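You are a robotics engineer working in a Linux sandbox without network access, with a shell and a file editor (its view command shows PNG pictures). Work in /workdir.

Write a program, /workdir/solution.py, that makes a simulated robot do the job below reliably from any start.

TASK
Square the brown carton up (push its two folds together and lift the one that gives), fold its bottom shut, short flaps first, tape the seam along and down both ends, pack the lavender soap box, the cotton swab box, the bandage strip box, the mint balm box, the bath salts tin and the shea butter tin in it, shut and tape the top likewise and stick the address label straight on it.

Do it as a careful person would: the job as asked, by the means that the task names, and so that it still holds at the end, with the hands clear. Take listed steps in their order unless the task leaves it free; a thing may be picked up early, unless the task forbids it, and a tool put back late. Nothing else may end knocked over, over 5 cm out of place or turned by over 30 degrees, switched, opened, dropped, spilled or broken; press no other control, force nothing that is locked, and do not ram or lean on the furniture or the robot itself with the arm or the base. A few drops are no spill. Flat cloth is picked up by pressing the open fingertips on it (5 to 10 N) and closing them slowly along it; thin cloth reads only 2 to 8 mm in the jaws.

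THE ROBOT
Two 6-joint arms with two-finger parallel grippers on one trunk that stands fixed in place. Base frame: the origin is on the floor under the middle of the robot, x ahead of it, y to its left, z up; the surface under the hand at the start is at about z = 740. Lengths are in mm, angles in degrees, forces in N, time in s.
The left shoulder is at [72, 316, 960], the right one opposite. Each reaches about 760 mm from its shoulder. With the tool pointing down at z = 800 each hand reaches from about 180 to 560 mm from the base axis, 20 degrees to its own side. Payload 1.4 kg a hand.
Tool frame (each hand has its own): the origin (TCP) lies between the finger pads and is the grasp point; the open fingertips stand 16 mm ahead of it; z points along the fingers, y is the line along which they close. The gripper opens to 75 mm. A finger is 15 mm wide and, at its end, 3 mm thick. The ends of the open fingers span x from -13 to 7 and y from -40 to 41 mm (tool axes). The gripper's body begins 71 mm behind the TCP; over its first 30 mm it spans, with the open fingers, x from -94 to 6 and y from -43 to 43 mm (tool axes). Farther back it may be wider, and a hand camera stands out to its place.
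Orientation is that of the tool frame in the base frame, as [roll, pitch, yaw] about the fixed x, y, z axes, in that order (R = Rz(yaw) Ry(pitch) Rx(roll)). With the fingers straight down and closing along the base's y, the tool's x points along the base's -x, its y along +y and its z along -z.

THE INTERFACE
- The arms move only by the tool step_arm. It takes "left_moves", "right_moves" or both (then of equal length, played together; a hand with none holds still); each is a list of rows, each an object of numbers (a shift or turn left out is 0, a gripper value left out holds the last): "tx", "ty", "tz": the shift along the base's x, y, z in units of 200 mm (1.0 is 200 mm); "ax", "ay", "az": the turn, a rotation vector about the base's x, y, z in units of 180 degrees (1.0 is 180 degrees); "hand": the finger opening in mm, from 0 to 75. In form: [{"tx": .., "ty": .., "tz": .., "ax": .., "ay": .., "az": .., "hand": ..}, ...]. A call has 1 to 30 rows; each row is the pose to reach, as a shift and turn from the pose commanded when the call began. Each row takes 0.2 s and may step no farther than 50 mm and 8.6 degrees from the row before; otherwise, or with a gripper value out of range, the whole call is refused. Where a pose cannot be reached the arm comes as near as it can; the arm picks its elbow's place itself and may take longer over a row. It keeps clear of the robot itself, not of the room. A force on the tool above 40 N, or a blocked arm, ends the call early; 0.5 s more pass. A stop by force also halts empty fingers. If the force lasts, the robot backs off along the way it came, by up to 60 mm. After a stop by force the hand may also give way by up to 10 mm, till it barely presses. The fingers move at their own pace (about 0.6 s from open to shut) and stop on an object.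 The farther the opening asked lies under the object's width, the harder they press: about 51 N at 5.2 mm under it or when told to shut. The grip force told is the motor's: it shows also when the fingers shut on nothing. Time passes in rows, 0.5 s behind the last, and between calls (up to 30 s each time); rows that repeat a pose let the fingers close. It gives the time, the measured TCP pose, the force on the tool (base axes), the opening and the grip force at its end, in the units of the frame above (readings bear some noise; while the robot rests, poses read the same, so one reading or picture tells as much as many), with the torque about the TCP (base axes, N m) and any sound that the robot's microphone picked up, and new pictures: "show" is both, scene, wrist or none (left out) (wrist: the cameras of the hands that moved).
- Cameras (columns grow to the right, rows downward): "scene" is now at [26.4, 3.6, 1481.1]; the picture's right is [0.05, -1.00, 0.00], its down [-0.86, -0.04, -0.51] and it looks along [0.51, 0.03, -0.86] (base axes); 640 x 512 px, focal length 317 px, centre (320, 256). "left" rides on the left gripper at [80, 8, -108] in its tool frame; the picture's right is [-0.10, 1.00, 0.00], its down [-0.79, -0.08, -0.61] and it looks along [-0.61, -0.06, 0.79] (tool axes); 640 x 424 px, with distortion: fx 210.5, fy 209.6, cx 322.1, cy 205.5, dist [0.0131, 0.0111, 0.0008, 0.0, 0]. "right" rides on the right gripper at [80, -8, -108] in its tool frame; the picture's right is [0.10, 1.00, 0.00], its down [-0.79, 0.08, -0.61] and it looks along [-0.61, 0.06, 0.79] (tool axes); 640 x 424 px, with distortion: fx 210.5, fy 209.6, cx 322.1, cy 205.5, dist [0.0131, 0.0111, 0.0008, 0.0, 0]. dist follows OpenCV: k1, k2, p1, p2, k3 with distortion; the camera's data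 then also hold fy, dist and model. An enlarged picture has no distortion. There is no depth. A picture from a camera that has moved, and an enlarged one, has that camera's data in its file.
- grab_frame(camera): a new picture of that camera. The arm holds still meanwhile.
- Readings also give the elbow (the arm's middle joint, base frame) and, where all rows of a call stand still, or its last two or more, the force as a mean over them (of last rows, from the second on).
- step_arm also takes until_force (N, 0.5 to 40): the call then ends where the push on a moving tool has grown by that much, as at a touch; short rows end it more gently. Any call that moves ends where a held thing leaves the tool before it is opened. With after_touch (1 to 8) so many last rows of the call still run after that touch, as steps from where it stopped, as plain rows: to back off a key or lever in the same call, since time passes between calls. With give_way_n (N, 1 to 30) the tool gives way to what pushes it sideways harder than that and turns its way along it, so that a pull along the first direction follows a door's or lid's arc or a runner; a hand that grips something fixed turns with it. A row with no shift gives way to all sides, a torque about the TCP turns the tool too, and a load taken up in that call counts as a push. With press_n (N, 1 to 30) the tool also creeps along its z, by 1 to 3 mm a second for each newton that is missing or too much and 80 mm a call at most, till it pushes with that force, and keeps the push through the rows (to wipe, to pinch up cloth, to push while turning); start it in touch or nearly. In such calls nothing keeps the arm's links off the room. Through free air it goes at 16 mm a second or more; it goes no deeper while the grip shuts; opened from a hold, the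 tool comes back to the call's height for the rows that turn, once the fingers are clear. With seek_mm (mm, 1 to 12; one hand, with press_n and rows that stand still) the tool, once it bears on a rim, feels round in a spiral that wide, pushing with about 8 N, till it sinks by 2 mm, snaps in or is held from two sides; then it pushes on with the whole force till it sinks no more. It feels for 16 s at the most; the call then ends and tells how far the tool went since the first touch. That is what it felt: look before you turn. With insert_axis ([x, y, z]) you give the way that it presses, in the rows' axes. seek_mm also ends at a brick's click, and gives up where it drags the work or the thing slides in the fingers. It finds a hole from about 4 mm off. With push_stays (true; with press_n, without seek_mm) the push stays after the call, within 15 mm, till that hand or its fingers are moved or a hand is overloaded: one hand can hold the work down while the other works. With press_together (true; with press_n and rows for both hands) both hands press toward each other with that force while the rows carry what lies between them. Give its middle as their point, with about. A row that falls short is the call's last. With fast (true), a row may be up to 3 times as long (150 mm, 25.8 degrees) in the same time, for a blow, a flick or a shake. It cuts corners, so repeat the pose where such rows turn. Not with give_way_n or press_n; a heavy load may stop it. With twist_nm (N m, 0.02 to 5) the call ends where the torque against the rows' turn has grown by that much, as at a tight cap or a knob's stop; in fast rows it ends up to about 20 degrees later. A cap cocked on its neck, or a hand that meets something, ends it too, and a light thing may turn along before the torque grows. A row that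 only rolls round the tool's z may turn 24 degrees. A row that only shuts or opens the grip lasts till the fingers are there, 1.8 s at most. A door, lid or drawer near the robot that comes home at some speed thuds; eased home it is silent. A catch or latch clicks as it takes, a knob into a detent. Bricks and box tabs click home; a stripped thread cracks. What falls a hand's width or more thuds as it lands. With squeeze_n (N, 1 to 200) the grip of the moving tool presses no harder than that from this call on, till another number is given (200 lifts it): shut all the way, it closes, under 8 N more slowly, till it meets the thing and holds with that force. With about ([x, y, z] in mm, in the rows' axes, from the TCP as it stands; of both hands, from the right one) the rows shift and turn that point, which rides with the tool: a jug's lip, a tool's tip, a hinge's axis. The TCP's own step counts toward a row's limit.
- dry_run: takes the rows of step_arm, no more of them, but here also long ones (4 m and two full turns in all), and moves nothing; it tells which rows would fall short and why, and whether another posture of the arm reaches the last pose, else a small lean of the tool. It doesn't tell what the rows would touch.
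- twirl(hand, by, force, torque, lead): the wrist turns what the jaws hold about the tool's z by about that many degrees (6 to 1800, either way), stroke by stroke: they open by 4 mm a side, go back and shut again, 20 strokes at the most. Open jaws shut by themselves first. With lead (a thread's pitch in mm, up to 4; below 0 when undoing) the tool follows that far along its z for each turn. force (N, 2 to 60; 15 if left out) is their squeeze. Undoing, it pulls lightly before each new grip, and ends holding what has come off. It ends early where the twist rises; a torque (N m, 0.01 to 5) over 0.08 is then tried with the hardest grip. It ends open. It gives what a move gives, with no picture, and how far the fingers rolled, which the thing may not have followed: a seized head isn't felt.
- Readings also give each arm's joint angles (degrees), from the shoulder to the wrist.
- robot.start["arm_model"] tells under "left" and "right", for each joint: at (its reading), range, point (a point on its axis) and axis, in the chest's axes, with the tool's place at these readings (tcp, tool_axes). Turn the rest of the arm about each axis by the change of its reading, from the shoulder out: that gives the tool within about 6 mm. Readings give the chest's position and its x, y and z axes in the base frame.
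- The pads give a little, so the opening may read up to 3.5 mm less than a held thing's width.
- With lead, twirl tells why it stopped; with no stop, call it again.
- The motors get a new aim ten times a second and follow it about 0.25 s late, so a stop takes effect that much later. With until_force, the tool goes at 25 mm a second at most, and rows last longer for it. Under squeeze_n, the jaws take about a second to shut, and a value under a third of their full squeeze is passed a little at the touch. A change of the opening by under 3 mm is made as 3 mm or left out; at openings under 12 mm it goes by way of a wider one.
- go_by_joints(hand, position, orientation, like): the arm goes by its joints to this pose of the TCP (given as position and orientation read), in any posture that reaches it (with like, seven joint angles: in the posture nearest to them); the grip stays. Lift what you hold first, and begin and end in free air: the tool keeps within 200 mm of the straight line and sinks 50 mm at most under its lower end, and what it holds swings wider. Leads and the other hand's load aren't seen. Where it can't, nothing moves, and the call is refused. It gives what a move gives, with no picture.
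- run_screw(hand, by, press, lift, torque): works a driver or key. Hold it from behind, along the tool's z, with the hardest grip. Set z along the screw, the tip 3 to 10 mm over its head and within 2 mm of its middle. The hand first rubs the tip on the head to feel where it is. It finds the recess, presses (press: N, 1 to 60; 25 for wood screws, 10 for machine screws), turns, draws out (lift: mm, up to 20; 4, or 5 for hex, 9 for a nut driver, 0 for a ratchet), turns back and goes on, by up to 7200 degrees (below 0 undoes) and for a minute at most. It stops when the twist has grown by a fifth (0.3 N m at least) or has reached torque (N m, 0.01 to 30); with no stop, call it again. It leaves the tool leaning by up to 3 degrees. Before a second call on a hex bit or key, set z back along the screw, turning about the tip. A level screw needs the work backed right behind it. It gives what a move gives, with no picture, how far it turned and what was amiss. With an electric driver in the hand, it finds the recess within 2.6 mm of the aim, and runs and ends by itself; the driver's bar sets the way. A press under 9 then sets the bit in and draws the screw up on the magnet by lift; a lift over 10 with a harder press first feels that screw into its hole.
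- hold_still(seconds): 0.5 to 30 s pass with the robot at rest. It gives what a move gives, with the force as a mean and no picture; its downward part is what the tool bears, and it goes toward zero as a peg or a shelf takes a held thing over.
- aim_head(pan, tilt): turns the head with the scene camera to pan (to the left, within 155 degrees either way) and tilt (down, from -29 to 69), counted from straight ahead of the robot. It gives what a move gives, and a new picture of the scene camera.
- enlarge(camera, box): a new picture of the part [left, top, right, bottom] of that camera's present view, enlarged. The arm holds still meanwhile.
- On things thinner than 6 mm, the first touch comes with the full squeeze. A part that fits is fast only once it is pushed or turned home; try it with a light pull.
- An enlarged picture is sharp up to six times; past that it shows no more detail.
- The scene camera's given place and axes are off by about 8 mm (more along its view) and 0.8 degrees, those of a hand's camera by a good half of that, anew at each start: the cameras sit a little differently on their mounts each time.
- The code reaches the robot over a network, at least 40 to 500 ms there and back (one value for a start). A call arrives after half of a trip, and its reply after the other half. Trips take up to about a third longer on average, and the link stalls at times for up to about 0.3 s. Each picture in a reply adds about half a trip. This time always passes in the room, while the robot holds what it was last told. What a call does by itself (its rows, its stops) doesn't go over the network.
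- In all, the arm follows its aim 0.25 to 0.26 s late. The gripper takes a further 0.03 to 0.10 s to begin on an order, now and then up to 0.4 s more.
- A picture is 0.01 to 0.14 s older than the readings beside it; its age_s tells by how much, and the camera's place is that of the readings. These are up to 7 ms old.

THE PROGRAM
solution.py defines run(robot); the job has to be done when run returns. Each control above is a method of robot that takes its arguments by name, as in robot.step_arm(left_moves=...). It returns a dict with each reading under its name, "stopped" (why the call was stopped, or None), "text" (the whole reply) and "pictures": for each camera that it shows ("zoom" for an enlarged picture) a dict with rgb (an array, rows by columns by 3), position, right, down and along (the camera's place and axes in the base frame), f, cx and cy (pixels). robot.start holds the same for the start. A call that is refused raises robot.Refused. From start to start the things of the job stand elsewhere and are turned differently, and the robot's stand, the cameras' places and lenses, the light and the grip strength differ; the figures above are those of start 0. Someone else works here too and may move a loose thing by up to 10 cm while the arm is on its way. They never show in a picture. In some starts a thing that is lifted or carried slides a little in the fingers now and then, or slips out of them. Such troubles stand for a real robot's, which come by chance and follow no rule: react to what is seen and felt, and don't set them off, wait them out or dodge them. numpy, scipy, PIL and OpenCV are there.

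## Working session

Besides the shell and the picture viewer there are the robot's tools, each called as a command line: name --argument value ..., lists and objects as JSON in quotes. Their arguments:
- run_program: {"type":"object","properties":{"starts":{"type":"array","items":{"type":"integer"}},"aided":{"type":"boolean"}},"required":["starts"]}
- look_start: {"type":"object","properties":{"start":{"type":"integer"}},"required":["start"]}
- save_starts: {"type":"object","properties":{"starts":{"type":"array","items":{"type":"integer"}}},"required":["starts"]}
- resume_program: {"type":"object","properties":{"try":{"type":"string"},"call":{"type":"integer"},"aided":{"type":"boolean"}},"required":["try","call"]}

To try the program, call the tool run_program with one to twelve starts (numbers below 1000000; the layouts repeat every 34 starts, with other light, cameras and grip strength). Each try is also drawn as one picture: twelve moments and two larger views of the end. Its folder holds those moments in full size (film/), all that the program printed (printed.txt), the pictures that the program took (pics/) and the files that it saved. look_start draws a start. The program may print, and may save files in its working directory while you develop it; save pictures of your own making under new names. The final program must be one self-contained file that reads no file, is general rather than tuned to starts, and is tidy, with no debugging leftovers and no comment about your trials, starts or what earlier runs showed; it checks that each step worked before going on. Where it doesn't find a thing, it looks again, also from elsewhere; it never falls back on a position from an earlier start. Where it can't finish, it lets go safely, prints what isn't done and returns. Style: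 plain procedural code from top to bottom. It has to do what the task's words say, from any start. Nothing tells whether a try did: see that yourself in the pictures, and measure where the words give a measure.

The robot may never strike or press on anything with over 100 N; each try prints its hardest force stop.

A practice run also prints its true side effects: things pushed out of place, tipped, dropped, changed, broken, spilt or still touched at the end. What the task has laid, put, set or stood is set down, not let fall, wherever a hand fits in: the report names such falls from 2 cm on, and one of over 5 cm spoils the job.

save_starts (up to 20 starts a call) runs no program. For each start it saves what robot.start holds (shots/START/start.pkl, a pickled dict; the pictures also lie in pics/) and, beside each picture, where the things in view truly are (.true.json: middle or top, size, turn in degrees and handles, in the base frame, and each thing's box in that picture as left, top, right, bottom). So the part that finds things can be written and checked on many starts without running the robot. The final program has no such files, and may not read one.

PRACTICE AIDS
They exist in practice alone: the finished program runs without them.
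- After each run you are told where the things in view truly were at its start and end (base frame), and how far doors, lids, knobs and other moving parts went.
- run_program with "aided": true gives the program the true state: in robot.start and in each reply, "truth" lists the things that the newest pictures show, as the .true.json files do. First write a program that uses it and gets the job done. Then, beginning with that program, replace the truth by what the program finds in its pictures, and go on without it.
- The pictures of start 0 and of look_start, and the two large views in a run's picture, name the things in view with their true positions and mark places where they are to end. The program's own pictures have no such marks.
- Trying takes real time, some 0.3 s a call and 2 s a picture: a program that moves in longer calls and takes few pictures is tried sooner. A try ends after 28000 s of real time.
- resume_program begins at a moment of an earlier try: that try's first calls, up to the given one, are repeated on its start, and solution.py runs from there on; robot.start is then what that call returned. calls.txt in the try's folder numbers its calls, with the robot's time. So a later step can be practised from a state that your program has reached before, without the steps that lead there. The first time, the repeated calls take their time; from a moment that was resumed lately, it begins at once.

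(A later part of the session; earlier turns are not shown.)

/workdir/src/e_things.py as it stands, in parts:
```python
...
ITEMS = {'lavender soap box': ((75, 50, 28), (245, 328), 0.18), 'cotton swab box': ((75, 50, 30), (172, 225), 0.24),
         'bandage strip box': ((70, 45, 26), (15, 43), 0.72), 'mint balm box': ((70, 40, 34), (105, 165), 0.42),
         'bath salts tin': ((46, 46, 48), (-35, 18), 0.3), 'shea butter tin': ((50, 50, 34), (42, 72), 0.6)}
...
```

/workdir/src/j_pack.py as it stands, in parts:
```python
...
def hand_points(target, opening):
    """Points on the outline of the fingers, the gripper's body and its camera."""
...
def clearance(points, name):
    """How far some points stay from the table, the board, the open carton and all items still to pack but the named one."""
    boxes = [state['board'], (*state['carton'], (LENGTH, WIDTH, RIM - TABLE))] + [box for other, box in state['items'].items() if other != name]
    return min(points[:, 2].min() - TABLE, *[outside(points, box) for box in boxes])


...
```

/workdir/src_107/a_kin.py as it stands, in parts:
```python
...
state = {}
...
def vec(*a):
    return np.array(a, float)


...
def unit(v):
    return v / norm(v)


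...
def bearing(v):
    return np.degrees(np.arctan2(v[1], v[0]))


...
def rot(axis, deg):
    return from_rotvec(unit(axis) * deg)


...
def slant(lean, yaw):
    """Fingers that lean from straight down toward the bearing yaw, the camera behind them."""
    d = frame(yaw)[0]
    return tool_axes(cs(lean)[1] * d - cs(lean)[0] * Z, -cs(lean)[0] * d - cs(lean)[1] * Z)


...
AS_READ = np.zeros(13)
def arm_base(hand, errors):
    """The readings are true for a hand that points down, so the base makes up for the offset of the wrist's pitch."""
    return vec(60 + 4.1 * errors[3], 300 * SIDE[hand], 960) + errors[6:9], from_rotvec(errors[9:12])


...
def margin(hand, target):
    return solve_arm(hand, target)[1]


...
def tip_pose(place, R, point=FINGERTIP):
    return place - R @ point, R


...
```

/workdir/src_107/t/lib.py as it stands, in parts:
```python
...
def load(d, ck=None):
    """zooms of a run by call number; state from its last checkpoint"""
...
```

View /workdir/pics/m.png

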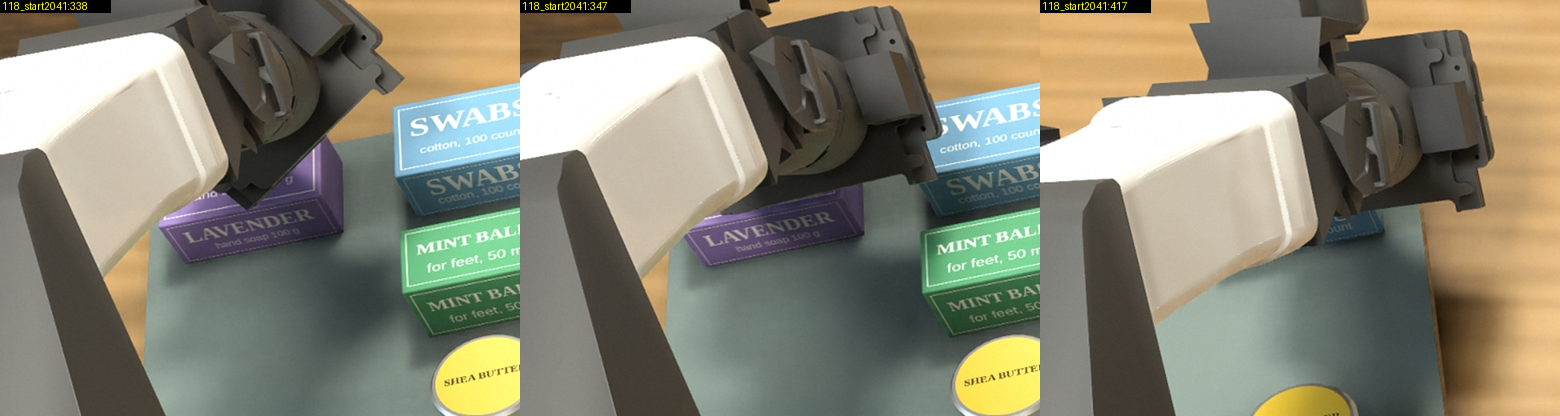

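```bash
cd /workdir/src/t; cat > d1.py <<'EOF'
exec(open('/workdir/src/t/lib.py').read())
load('118_start2041',7)
state['carton']=(vec(408,66,740),-127)
for name,start in (('cotton swab box',vec(724,417,749)),('lavender soap box',vec(694,523,749)),('cotton swab box',vec(750,417,749))):
  box=start,105,ITEMS[name][0]; state['items']={name:box}
  place=vec(534,477,749); length,width,height=box[2]; yaw=105
  outward = bearing(start - arm_base('left', AS_READ)[0])
  way=np.linspace(start,place,6); along=unit(place-start)
  edge=0.5 / np.max(np.abs(along @ rot(Z, yaw))[:2] / vec(length, width))
  for over in (16,12,8,4):
    ok=[]
    for lean,roll in product((30,38,45,50,56,62,68),(0,60,-60,90,-90)):
        R,opening,path=slant(lean,outward)@rot(Z,roll),0 if roll else 26,way+(height-over/3)*Z-(edge+over)*along
        poses=[tip_pose(p,R) for p in (path[0]+30*Z,*path)]
        m=min(margin('left',p) for p in poses); c=min(clearance(hand_points(p,opening),name) for p in poses)
        if m>2.5 and c>5: ok.append((lean,roll,round(m),round(c)))
    print(name[:4],start[0],over,ok[:7])
EOF
python3 d1.py
```

```text
cott 724.0 16 [(50, -90, 3, 22), (56, 60, 3, 20), (56, -60, 5, 20), (56, 90, 10, 22), (56, -90, 13, 22), (62, 60, 13, 20), (62, -60, 15, 20)]
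cott 724.0 12 [(50, 90, 3, 24), (50, -90, 5, 24), (56, 60, 6, 21), (56, -60, 8, 21), (56, 90, 13, 24), (56, -90, 15, 24), (62, 60, 16, 21)]
cott 724.0 8 [(50, 90, 6, 25), (50, -90, 7, 25), (56, 60, 9, 23), (56, -60, 10, 23), (56, 90, 15, 25), (56, -90, 17, 25), (62, 60, 18, 22)]
cott 724.0 4 [(50, 90, 8, 26), (50, -90, 10, 26), (56, 0, 4, 16), (56, 60, 11, 24), (56, -60, 13, 24), (56, 90, 18, 26), (56, -90, 20, 26)]
lave 694.0 16 [(50, 90, 3, 20), (50, -90, 4, 20), (56, 60, 6, 18), (56, -60, 6, 18), (56, 90, 13, 20), (56, -90, 13, 20), (62, 60, 15, 18)]
lave 694.0 12 [(50, 90, 6, 22), (50, -90, 6, 22), (56, 60, 9, 19), (56, -60, 9, 19), (56, 90, 16, 22), (56, -90, 16, 22), (62, 60, 18, 19)]
lave 694.0 8 [(50, 90, 8, 23), (50, -90, 9, 23), (56, 0, 4, 12), (56, 60, 11, 21), (56, -60, 12, 21), (56, 90, 18, 23), (56, -90, 19, 23)]
lave 694.0 4 [(50, 90, 11, 24), (50, -90, 12, 24), (56, 0, 7, 14), (56, 60, 14, 22), (56, -60, 14, 22), (56, 90, 21, 24), (56, -90, 21, 24)]
cott 750.0 16 [(62, -90, 3, 22), (68, 60, 3, 9), (68, -60, 5, 9), (68, 90, 6, 17), (68, -90, 8, 17)]
cott 750.0 12 [(62, 90, 4, 23), (62, -90, 5, 23), (68, 60, 6, 10), (68, -60, 7, 10), (68, 90, 9, 19), (68, -90, 11, 19)]
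cott 750.0 8 [(62, -60, 3, 22), (62, 90, 6, 25), (62, -90, 8, 25), (68, 60, 8, 12), (68, -60, 10, 12), (68, 90, 11, 20), (68, -90, 13, 20)]
cott 750.0 4 [(56, -90, 3, 26), (62, 60, 4, 24), (62, -60, 5, 24), (62, 90, 9, 26), (62, -90, 10, 26), (68, 60, 11, 13), (68, -60, 12, 13)]
```

```bash
cd /workdir; ls src; grep -n "def draw_near" -A95 src/j_pack.py
```

```text
a_kin.py
b_motion.py
c_vision.py
d_calib.py
e_things.py
f_square.py
g_shut.py
h_tape.py
i_turn.py
j_pack.py
k_label.py
log.txt
mk.py
t
x1.txt
y_dbg.py
z_run.py
187:def draw_near(robot, name):
188-    """The fingertips reach over an item's far edge, or else onto its top, and draw it to a free place where it can be taken.
189-    False if there is no such way."""
190-    box = start, yaw, (length, width, height) = state['items'][name]
191-    outward = bearing(start - arm_base('left', AS_READ)[0])
192-    for place in sorted(state['places'], key=lambda place: norm(place - start)) if start[2] == BOARD else ():
193-        way = np.linspace(start, place, 6)
194-        if (norm(place - start) < 25 or clearance(np.vstack([outline((p, *box[1:])) for p in way[1:]]), name) < 5
195-                or not packing_grasp(name, (place, *box[1:]), 3)):
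196-            continue
197-        along = unit(place - start)
198-        edge = length / 2 if is_round(box[2]) else 0.5 / np.max(np.abs(along @ rot(Z, yaw))[:2] / vec(length, width))
199-        for reach, lean, roll in product((edge + 3, 0), (30, 38, 45, 50, 56, 62), (0, 60, -60, 90, -90)):
200-            R, opening, path = slant(lean, outward) @ rot(Z, roll), 0 if roll else 26, way + height * Z - reach * along
201-            poses = [tip_pose(p, R) for p in (path[0] + 30 * Z, *path)]
202-            if all(margin('left', p) > 2.5 and clearance(hand_points(p, opening), name) > 5 for p in poses):
203-                say('drawing', name, lean, roll, place)  # dbg
204-                state['item'] = name
205-                move(robot, left=[up(poses[0], 150), poses[0]], grips={'left': opening})
206-                move(robot, left=[poses[1], pushing('left', path[0], R, -4 * Z)], mm=7, rest=1)
207-                hands('on', ['left']); see('on', start, 130)  # dbg
208-                move(robot, left=[pushing('left', p, R, 3 * along - 3 * Z) for p in path], mm=8, rest=1)
209-                hands('drawn', ['left']); see('drawn', start, 130)  # dbg
210-                move(robot, left=[up(pose('left'), h) for h in (0, 50)], mm=12)
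211-                park(robot, 'left')
212-                return True
213-    return False
214-
215-
216-def lies_inside(robot, name):
217-    """Whether the left hand's camera sees a spot of an item's colour on the floor of the carton."""
218-    box, R = state['carton'], slant(-8, state['carton'][1])
219-    move(robot, left=(level(spot(box, -65), RIM + 150) - R @ vec(80, 8, -108), R), grips={'left': 75}, rest=2)
220-    view = hand_view(robot, 'left')
221-    share = colour_share(view, patch(level(box[0], FLOOR + 30), box[1], 200, 130), *ITEMS[name][1:])
222-    park(robot, 'left')
223-    shares = [colour_share(view, patch(level(box[0], FLOOR + 30), box[1], 200, 130), *ITEMS[n][1:]) for n in ITEMS]  # dbg
224-    say('  inside', name, 100 * np.array([cv2.GaussianBlur(s, (0, 0), 5).max() - np.median(s) for s in shares]).round(2), 100 * np.median(shares, (1, 2)))  # dbg
225-    return cv2.GaussianBlur(share, (0, 0), 5).max() - np.median(share) > 0.28
226-
227-
228-def find_again(robot, name):
229-    """Looks for the item that was handled last: where it should be, then with the carton out of the way,
230-    and in the carton if it was on its way there."""
231-    on_its_way = state.pop('on its way in', None) == name
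232-    place, middle = state['items'][name][0], (state['items'][name][0] + state['carton'][0]) / 2
233-    box = item_in(look(robot, level(place, BOARD + 30), 170), name, place, 130, True)
234-    if box is None or box[2] != ITEMS[name][0]:
235-        carry(robot, closing_place())
236-        box = item_in(look(robot, level(middle, BOARD + 30), 260), name, middle, 220, True)
237-    if box is None and not (on_its_way and lies_inside(robot, name)):
238-        box = find_item(robot, name, middle, 220, True)
239-    if box is None or outside(box[0], (*state['carton'], (LENGTH, WIDTH, FLAP))) < 0:
240-        count_packed(name)
241-        state['jumbled'] = True
242-    elif outside(box[0], state['board']) > 0:
243-        view = look(robot, box[0], 110)
244-        state['items'][name] = item_fit(view, name, (sighted(view, project(view, box[0]), TABLE), *box[1:]), 6, 5)[0]
245-    else:
246-        state['items'][name] = box
247-
248-
249-def pack_next(robot):
250-    """Packs an item or brings one into reach; the boxes go first, as far as they can.
251-    The carton makes way for an item that lies off the board or too close to it."""
252-    strays = [name for name, box in state['items'].items() if box[0][2] < BOARD]
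253-    for place, ways in ((packing_place(), (put_in, lift_near, draw_near)), (closing_place(), (lift_near, draw_near)))[bool(strays):]:
254-        carry(robot, place)
255-        for kind, way in product(SLOTS, ways):
256-            if any(way(robot, name) for name in strays or list(state['items']) if name.endswith(kind)):
257-                return
258-    raise Trouble('the hand does not reach the ' + ', the '.join(strays or state['items']))
259-
260-
```

```bash
cd /workdir; cat src/mk.py
```

```text
#!/usr/bin/env python3
"""mk.py final | mk.py [last=N] [quiet] [from=RUN_DIR:STAGE] [extra.py]"""
import sys, glob, base64, pickle, re, py_compile, os
os.chdir('/workdir/src')
args = sys.argv[1:]
parts = sorted(f for f in glob.glob('[a-x]_*.py'))
text = ''.join(open(f).read() for f in parts)
main = open('z_run.py').read()
if 'final' in args:
    text = ''.join(l for l in (text + main).splitlines(True) if not l.rstrip().endswith('# dbg'))
    text = text.rstrip() + '\n'
else:
    text += open('y_dbg.py').read() + main
    for a in args:
        if a.startswith('last='): text += f"\nDBG['last'] = {int(a[5:])}\n"
        elif a == 'quiet': text += "\nDBG['quiet'] = True\n"
        elif a.startswith('from='):
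            d, i = a[5:].split(':')
            d = (glob.glob(f'/workdir/runs/{d}') or glob.glob(f'/workdir/runs/{d}*'))[0]
            raw = open(f'{d}/ck{i}.pkl', 'rb').read()
            text += f"\nDBG['resume'] = {base64.b64encode(raw)!r}\n"
            print('resume', os.path.basename(d), 'call', pickle.loads(raw)['_call'])
        else: text += '\n' + open(a).read()
open('/workdir/solution.py', 'w').write(text)
py_compile.compile('/workdir/solution.py', doraise=True)
os.system('python3 -m pyflakes /workdir/solution.py 2>/dev/null')
```

```bash
cd /workdir; sed -n 1,186p src/j_pack.py; sed -n 260,330p src/j_pack.py
```

```text
# ---------------------------------------------------------------- packing

FLOOR, RIM = TABLE + 8, TABLE + UPRIGHT + FLAP
# Each slot: toward which end it lies (0: in the middle), and whether in the far row. They are filled in this order.
SLOTS = {'box': [(1, True), (-1, True), (1, False), (-1, False)], 'tin': [(0, True), (0, False)]}


def hand_points(target, opening):
    """Points on the outline of the fingers, the gripper's body and its camera."""
    fingers = [(x, s * (opening / 2 + thick), z) for z, back, thick in ((16, -5, 3), (1, -18, 6), (-14, -32, 8), (-40, -62, 17), (-55, -94, 25))
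               for x in np.linspace(back, 6, 4) for s in (-1, 1)]
    body = [(x, y, z) for x in (-94, -44, 6) for y in (-43, 0, 43) for z in (-71, -101)]
    camera = [(x, y, z) for x in (68, 92) for y in (-19, 19) for z in (-97, -119)]
    motor = [(x, y, z) for x, y in ((-73, 0), (-13, 0), (-43, 30), (-43, -30)) for z in (-130, -166, -196)]
    return target[0] + np.array(fingers + body + camera + motor) @ target[1].T


def outside(points, box):
    """How far some points stay from a box or a round thing, which is a place, a yaw and a size."""
    off = np.abs((points - spot(box, height=box[2][2] / 2)) @ rot(Z, box[1]))
    if is_round(box[2]):
        off[..., 0] = np.hypot(off[..., 0], off[..., 1])
    return (off - vec(*box[2]) / 2).max(-1).min()


def clearance(points, name):
    """How far some points stay from the table, the board, the open carton and all items still to pack but the named one."""
    boxes = [state['board'], (*state['carton'], (LENGTH, WIDTH, RIM - TABLE))] + [box for other, box in state['items'].items() if other != name]
    return min(points[:, 2].min() - TABLE, *[outside(points, box) for box in boxes])


def outline(box):
    return patch(spot(box, height=20), box[1], *box[2][:2], 5).reshape(-1, 3)


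def hold_height(box):
    return max(box[2][2] - (22 if rolls(box[2]) else 12), 25)


def spans(box):
    """The widths by which an item may be gripped."""
    return box[2][:2] if rolls(box[2]) else box[2][1:2]


def opening_for(box):
    return min(max(spans(box)) + 22, 75)


def room_for(name, target):
    """How far the left hand stays from its joints' limits, and its open fingers from all else, as it comes down on an item."""
    room, opening = min(margin('left', up(target, h)) for h in (0, 60)), opening_for(state['items'][name])
    return room, min(clearance(hand_points(up(target, h), opening), name) for h in (0, 20, 40, 60)) if room > 2 else 0


def plan_grasp(name, box, leans, back, spare=0):
    """The left hand's best pose on an item, back mm short of its middle, and its lean: across a box, or from any side on a tin.
    None if all are out of reach."""
    best, yaws = (-np.inf, None), box[1] + np.arange(0, 360, 20 if is_round(box[2]) else 90 if rolls(box[2]) else 180)
    for yaw, lean, tilt in product(yaws, leans, (0, -6, 6, -12, 12)):
        place = spot((box[0], yaw), -back, 0, hold_height(box) + abs(tilt) / 3 + max(0, lean - 50) / 1.5)
        target = place, rot(frame(yaw)[0], tilt) @ slant(lean, yaw)
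        room, free = room_for(name, target)
        merit = min(room, 12) / 2 + min(free, 8) - abs(tilt) - abs(lean - leans[0]) / 2
        if room > 2 + spare and free > 2.5 + spare and merit > best[0]:
            best = merit, (target, lean)
    return best[1]


def packing_grasp(name, box, spare=0):
    """A grasp with which the hand also fits into the carton."""
    return plan_grasp(name, box, *(((0, -7, 7, 14), 0) if name.endswith('tin') else ((35, 28, 42, 50), 10)), spare)


def holds_item():
    return 'taken from' in state and any(abs(gap('left') - span) < 9 for span in spans(state['items'][state['item']]))


def carry_item(robot, way, **options):
    lead(robot, 8, left=way, rest=1, **options)
    if not holds_item():
        raise Mishap(f'the {state["item"]} is not in the fingers')


def take_item(robot, name, target, height):
    """Grips an item, after a last look whether it is still there, and lifts it to a height."""
    box, state['item'] = state['items'][name], name
    move(robot, left=[(level(target[0], RIM + 70), target[1]), up(target, 60)], grips={'left': opening_for(box)}, rest=1)
    seen, score = item_fit(look(robot, spot(box, height=20), 110), name, box, 16, 12)
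    noted(name, *seen[:2], score)  # dbg
    if score < 0.42 or not close_to(seen, box, 5, 7):
        doubt(box, 'the ' + name)
    lead(robot, left=target, mm=12, rest=1)
    grip(robot, 'left', 0, squeeze_n=12)
    hands('gripped', ['left'])  # dbg
    state['taken from'] = target
    carry_item(robot, up(target, 60), mm=12)
    dropping(robot, 0)  # dbg
    carry_item(robot, (level(target[0], height), target[1]), mm=25)


def lower_item(robot, way, feeling):
    """Takes an item down a way. Feeling: something may lie beneath, so the last part goes in steps till the item is borne."""
    last = [between(a, b, t) for a, b in zip(way[-4:], way[-3:]) for t in (0.25, 0.5, 0.75, 1)] if feeling else []
    try:
        carry_item(robot, way[:-3] if feeling else way, mm=10, deg=4)
        for target in last:
            move(robot, left=target, mm=10, deg=4, rest=1)
            hands('  step', ['left'])  # dbg
            if pose('left')[0][2] > target[0][2] + 6:
                break
    except Mishap:
        if not holds_item() or pose('left')[0][2] > way[-1][0][2] + 40:
            raise


def set_down(robot, way, feeling=False):
    """Carries an item to the start of a way and down it, lets go and comes back up."""
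    dropping(robot, 1, way)  # dbg
    carry_item(robot, way[0], mm=25, deg=6)
    try:
        dropping(robot, 2, way)  # dbg
        lower_item(robot, way, feeling)
        hands('down', ['left']); see('down', pose('left')[0], half=180)  # dbg
        del state['taken from']
        grip(robot, 'left', gap('left') + 10)
    finally:
        start = up(pose('left'), 22)
        move(robot, left=[start] + [target for target in way[::-1] if target[0][2] > start[0][2]], mm=14, deg=5)
    park(robot, 'left')


def way_in(item, slot, lean):
    """The left hand's poses from above the open carton down to a slot, its heel and its camera passing the rim one by one."""
    (end, far), length, width = slot, item[2][0], max(spans(item))
    box, low = state['carton'], FLOOR + hold_height(item) + 6
    yaw = box[1] + (180 if end < 0 else 0)

    def at(along, across, z, tilt):
        R = rot(frame(box[1])[0], tilt) @ slant(np.clip(lean, 35, 40) if end else np.clip(lean, -3, 3), yaw)
        return level(spot(box, (end or 1) * along, across), max(z, low)), R
    across, tilt = (70 - max(width, 40) / 2, 20) if far else (-18, 2)
    if end:
        last = 95 - max(length, 70) / 2
        inner = 46 if (0, far) in state['slots']['tin'] else last
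        way = [(38, 0, RIM + 60, 0), (38, 0, RIM + 18, 0), (57, 0, RIM - 14, 0), (57, 0, RIM - 40, 0), (inner, 0.15 * across, RIM - 75, 0.2 * tilt),
               (inner, 0.85 * across, low + 38, 0.8 * tilt), (max(inner, 50), across, low + 14, tilt), (last, across, low + tilt / 5, tilt)]
    else:
        way = [(-6, 0, RIM + 65, 0), (-6, 0, RIM - 60, 0), (2, 0.25 * across, RIM - 84, 0.3 * tilt),
               (2, 0.9 * across, low + 42, 0.9 * tilt), (-3, across, low + 20, tilt), (-4, across, low + tilt / 5, tilt)]
    return [at(*w) for w in way]


def count_packed(name):
    del state['items'][name], state['slots'][name[-3:]][0]


def put_in(robot, name):
    """Packs an item. False if the hand cannot take it in a way that also fits into the carton."""
    grasp = packing_grasp(name, state['items'][name])
    if grasp is None:
        return False
    say('packing', name, grasp[1], bearing(-grasp[0][1][:, 0]))  # dbg
    way = way_in(state['items'][name], state['slots'][name[-3:]][0], grasp[1])
    take_item(robot, name, grasp[0], way[0][0][2])
    state['on its way in'] = name
    set_down(robot, way, state['jumbled'])
    count_packed(name)
    return True


def lift_near(robot, name):
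    """Lifts an item to a free place where it can be taken for packing. False if there is no such way."""
    box = state['items'][name]
    grasp = plan_grasp(name, box, (0, 15, 30, 42, 50, 56), 6 if name.endswith('tin') else box[2][0] / 3.6)
    for turn, place in product((0, 30, -30, 60, -60, 90, -90), state['places']) if grasp else ():
        goal = place, box[1] + turn, box[2]
        there = place + rot(Z, turn) @ (grasp[0][0] - box[0]), rot(Z, turn) @ grasp[0][1]
        if clearance(outline(goal), name) > 10 and min(room_for(name, there)) > 4 and packing_grasp(name, goal, 3):
            say('lifting', name, grasp[1], place, turn)  # dbg
            take_item(robot, name, grasp[0], there[0][2] + 80)
            set_down(robot, [up(there, h) for h in (80, 30, 2)])
            state['items'][name] = goal
            return True
    return False
```

```bash
cd /workdir; grep -n "def tip_pose" -A12 src/*.py; grep -n "def pushing" -A14 src/*.py; grep -n "def slant" -A8 src/*.py; grep -n "def hand_points" -A22 src/*.py; grep -n "def clearance" -A16 src/*.py; cat src/t/lib.py; grep -n "drawing\|drawn\|^on \| on " runs/118_start2041/log.txt | head -20
```

```text
src/a_kin.py:188:def tip_pose(place, R, point=FINGERTIP):
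src/a_kin.py-189-    return place - R @ point, R
src/a_kin.py-190-
src/a_kin.py-191-
src/a_kin.py-192-def pushing(hand, place, R, push):
src/a_kin.py-193-    """The command with which the fingertips stay at a place and push with the given force."""
src/a_kin.py-194-    return braced(hand, tip_pose(place, eased(hand, tip_pose(place, R))[1]), [(place, -push)])
src/a_kin.py-195-
src/a_kin.py-196-
src/a_kin.py:192:def pushing(hand, place, R, push):
src/a_kin.py-193-    """The command with which the fingertips stay at a place and push with the given force."""
src/a_kin.py-194-    return braced(hand, tip_pose(place, eased(hand, tip_pose(place, R))[1]), [(place, -push)])
src/a_kin.py-195-
src/a_kin.py-196-
src/a_kin.py:92:def slant(lean, yaw):
src/a_kin.py-93-    """Fingers that lean from straight down toward the bearing yaw, the camera behind them."""
src/a_kin.py-94-    d = frame(yaw)[0]
src/a_kin.py-95-    return tool_axes(cs(lean)[1] * d - cs(lean)[0] * Z, -cs(lean)[0] * d - cs(lean)[1] * Z)
src/a_kin.py-96-
src/a_kin.py-97-
src/a_kin.py-98-def up(target, h):
src/a_kin.py-99-    return target[0] + h * Z, target[1]
src/a_kin.py-100-
src/j_pack.py:8:def hand_points(target, opening):
src/j_pack.py-9-    """Points on the outline of the fingers, the gripper's body and its camera."""
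src/j_pack.py-10-    fingers = [(x, s * (opening / 2 + thick), z) for z, back, thick in ((16, -5, 3), (1, -18, 6), (-14, -32, 8), (-40, -62, 17), (-55, -94, 25))
src/j_pack.py-11-               for x in np.linspace(back, 6, 4) for s in (-1, 1)]
src/j_pack.py-12-    body = [(x, y, z) for x in (-94, -44, 6) for y in (-43, 0, 43) for z in (-71, -101)]
src/j_pack.py-13-    camera = [(x, y, z) for x in (68, 92) for y in (-19, 19) for z in (-97, -119)]
src/j_pack.py-14-    motor = [(x, y, z) for x, y in ((-73, 0), (-13, 0), (-43, 30), (-43, -30)) for z in (-130, -166, -196)]
src/j_pack.py-15-    return target[0] + np.array(fingers + body + camera + motor) @ target[1].T
src/j_pack.py-16-
src/j_pack.py-17-
src/j_pack.py-18-def outside(points, box):
src/j_pack.py-19-    """How far some points stay from a box or a round thing, which is a place, a yaw and a size."""
src/j_pack.py-20-    off = np.abs((points - spot(box, height=box[2][2] / 2)) @ rot(Z, box[1]))
src/j_pack.py-21-    if is_round(box[2]):
src/j_pack.py-22-        off[..., 0] = np.hypot(off[..., 0], off[..., 1])
src/j_pack.py-23-    return (off - vec(*box[2]) / 2).max(-1).min()
src/j_pack.py-24-
src/j_pack.py-25-
src/j_pack.py-26-def clearance(points, name):
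src/j_pack.py-27-    """How far some points stay from the table, the board, the open carton and all items still to pack but the named one."""
src/j_pack.py-28-    boxes = [state['board'], (*state['carton'], (LENGTH, WIDTH, RIM - TABLE))] + [box for other, box in state['items'].items() if other != name]
src/j_pack.py-29-    return min(points[:, 2].min() - TABLE, *[outside(points, box) for box in boxes])
src/j_pack.py-30-
src/j_pack.py:26:def clearance(points, name):
src/j_pack.py-27-    """How far some points stay from the table, the board, the open carton and all items still to pack but the named one."""
src/j_pack.py-28-    boxes = [state['board'], (*state['carton'], (LENGTH, WIDTH, RIM - TABLE))] + [box for other, box in state['items'].items() if other != name]
src/j_pack.py-29-    return min(points[:, 2].min() - TABLE, *[outside(points, box) for box in boxes])
src/j_pack.py-30-
src/j_pack.py-31-
src/j_pack.py-32-def outline(box):
src/j_pack.py-33-    return patch(spot(box, height=20), box[1], *box[2][:2], 5).reshape(-1, 3)
src/j_pack.py-34-
src/j_pack.py-35-
src/j_pack.py-36-def hold_height(box):
src/j_pack.py-37-    return max(box[2][2] - (22 if rolls(box[2]) else 12), 25)
src/j_pack.py-38-
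src/j_pack.py-39-
src/j_pack.py-40-def spans(box):
src/j_pack.py-41-    """The widths by which an item may be gripped."""
src/j_pack.py-42-    return box[2][:2] if rolls(box[2]) else box[2][1:2]
import glob, pickle, json, sys, time, os
for f in sorted(glob.glob('/workdir/src/[a-x]_*.py')): exec(open(f).read())
exec(open('/workdir/src/y_dbg.py').read())
from PIL import Image
def load(d, ck=None):
    """zooms of a run by call number; state from its last checkpoint"""
    d = (glob.glob(f'/workdir/runs/{d}') or glob.glob(f'/workdir/runs/{d}*'))[0]
    cks = sorted(glob.glob(d + '/ck*.pkl'), key=lambda f: int(f.split('ck')[-1][:-4]))
    if cks: state.update(pickle.load(open(cks[-1] if ck is None else f'{d}/ck{ck}.pkl', 'rb')))
    else:
        s = open(d + '/solution.py').read(); state.update(pickle.loads(base64.b64decode(eval(s.split("DBG['resume'] = ")[1].split('\n')[0]))))
    calls = [int(l.split()[0]) for l in open(d + '/calls.txt') if 'enlarge' in l]
    fs = sorted(glob.glob(d + '/pics/*_zoom.png'), key=lambda f: int(os.path.basename(f).split('_')[0]))
    log = pickle.load(open(d + '/truth.pkl', 'rb'))
    return dict(zip(calls[::-1], fs[::-1])), log
def view_of(f):
    p = {k: np.array(v) if isinstance(v, list) else v for k, v in json.load(open(f[:-3] + 'json')).items()}
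    return corrected({**p, 'rgb': np.array(Image.open(f).convert('RGB'))}, state['camera_error'])
def draw(im, view, edges, place, yaw, col=(0, 255, 0)):
    for e in edges: cv2.line(im, *[tuple(map(int, project(view, level(place, 0) + rot(Z, yaw) @ vec(*q)))) for q in e], col, 1)
def sheet(ims, cols=3, w=620):
    ims = [cv2.resize(m, (w, int(w * .8)), interpolation=cv2.INTER_AREA) for m in ims]
    ims += [ims[0] * 0] * (-len(ims) % cols)
    Image.fromarray(np.vstack([np.hstack(ims[i:i + cols]) for i in range(0, len(ims), cols)])).save('/workdir/pics/m.png')
164:#295 drawing bandage strip box 30 60 [560 484.2 749]
165:#297 on  | l p[628 503 790] e[7 5 11] a[1 -2 0] F[-5 -2 7] g0
166:#298 on c[461 26 790] y-120.0 t90 lw=88 ltf=1 lbf=90
167:#299 drawn  | l p[579 491 790] e[22 9 14] a[2 -5 -1] F[6 1 4] g0
168:#300 drawn c[461 26 790] y-120.0 t90 lw=88 ltf=1 lbf=90
172:#304 drawing bandage strip box 30 0 [560 484.2 749]
173:#306 on  | l p[603 496 791] e[7 2 9] a[1 -2 -0] F[2 1 9] g26
174:#307 on c[461 26 790] y-120.0 t90 lw=88 ltf=1 lbf=90
175:#308 drawn  | l p[581 491 790] e[24 9 13] a[2 -6 -0] F[6 2 5] g26
176:#309 drawn c[461 26 790] y-120.0 t90 lw=88 ltf=1 lbf=90
190:#335 drawing lavender soap box 50 60 [533.9 476.7 749]
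191:#337 on  | l p[711 525 791] e[12 5 21] a[2 -4 -0] F[-3 -1 6] g0
192:#338 on c[462 25 790] y-125.0 t90 lw=88
193:#339 drawn  | l p[530 476 767] e[-2 1 -2] a[0 1 -0] F[3 2 -3] g0
194:#340 drawn c[462 25 790] y-125.0 t90 lw=88 ltf=0 lbf=90 bbf=90
198:#344 drawing lavender soap box 45 90 [533.9 476.7 749]
199:#346 on  | l p[710 526 790] e[13 6 18] a[2 -4 -0] F[6 1 4] g0
200:#347 on c[462 25 790] y-125.0 t90 lw=88
201:#348 drawn  | l p[550 481 788] e[18 5 18] a[2 -5 -1] F[4 2 2] g0
202:#349 drawn c[462 25 790] y-125.0 t90 lw=88 ltf=0 lbf=90 bbf=90
```

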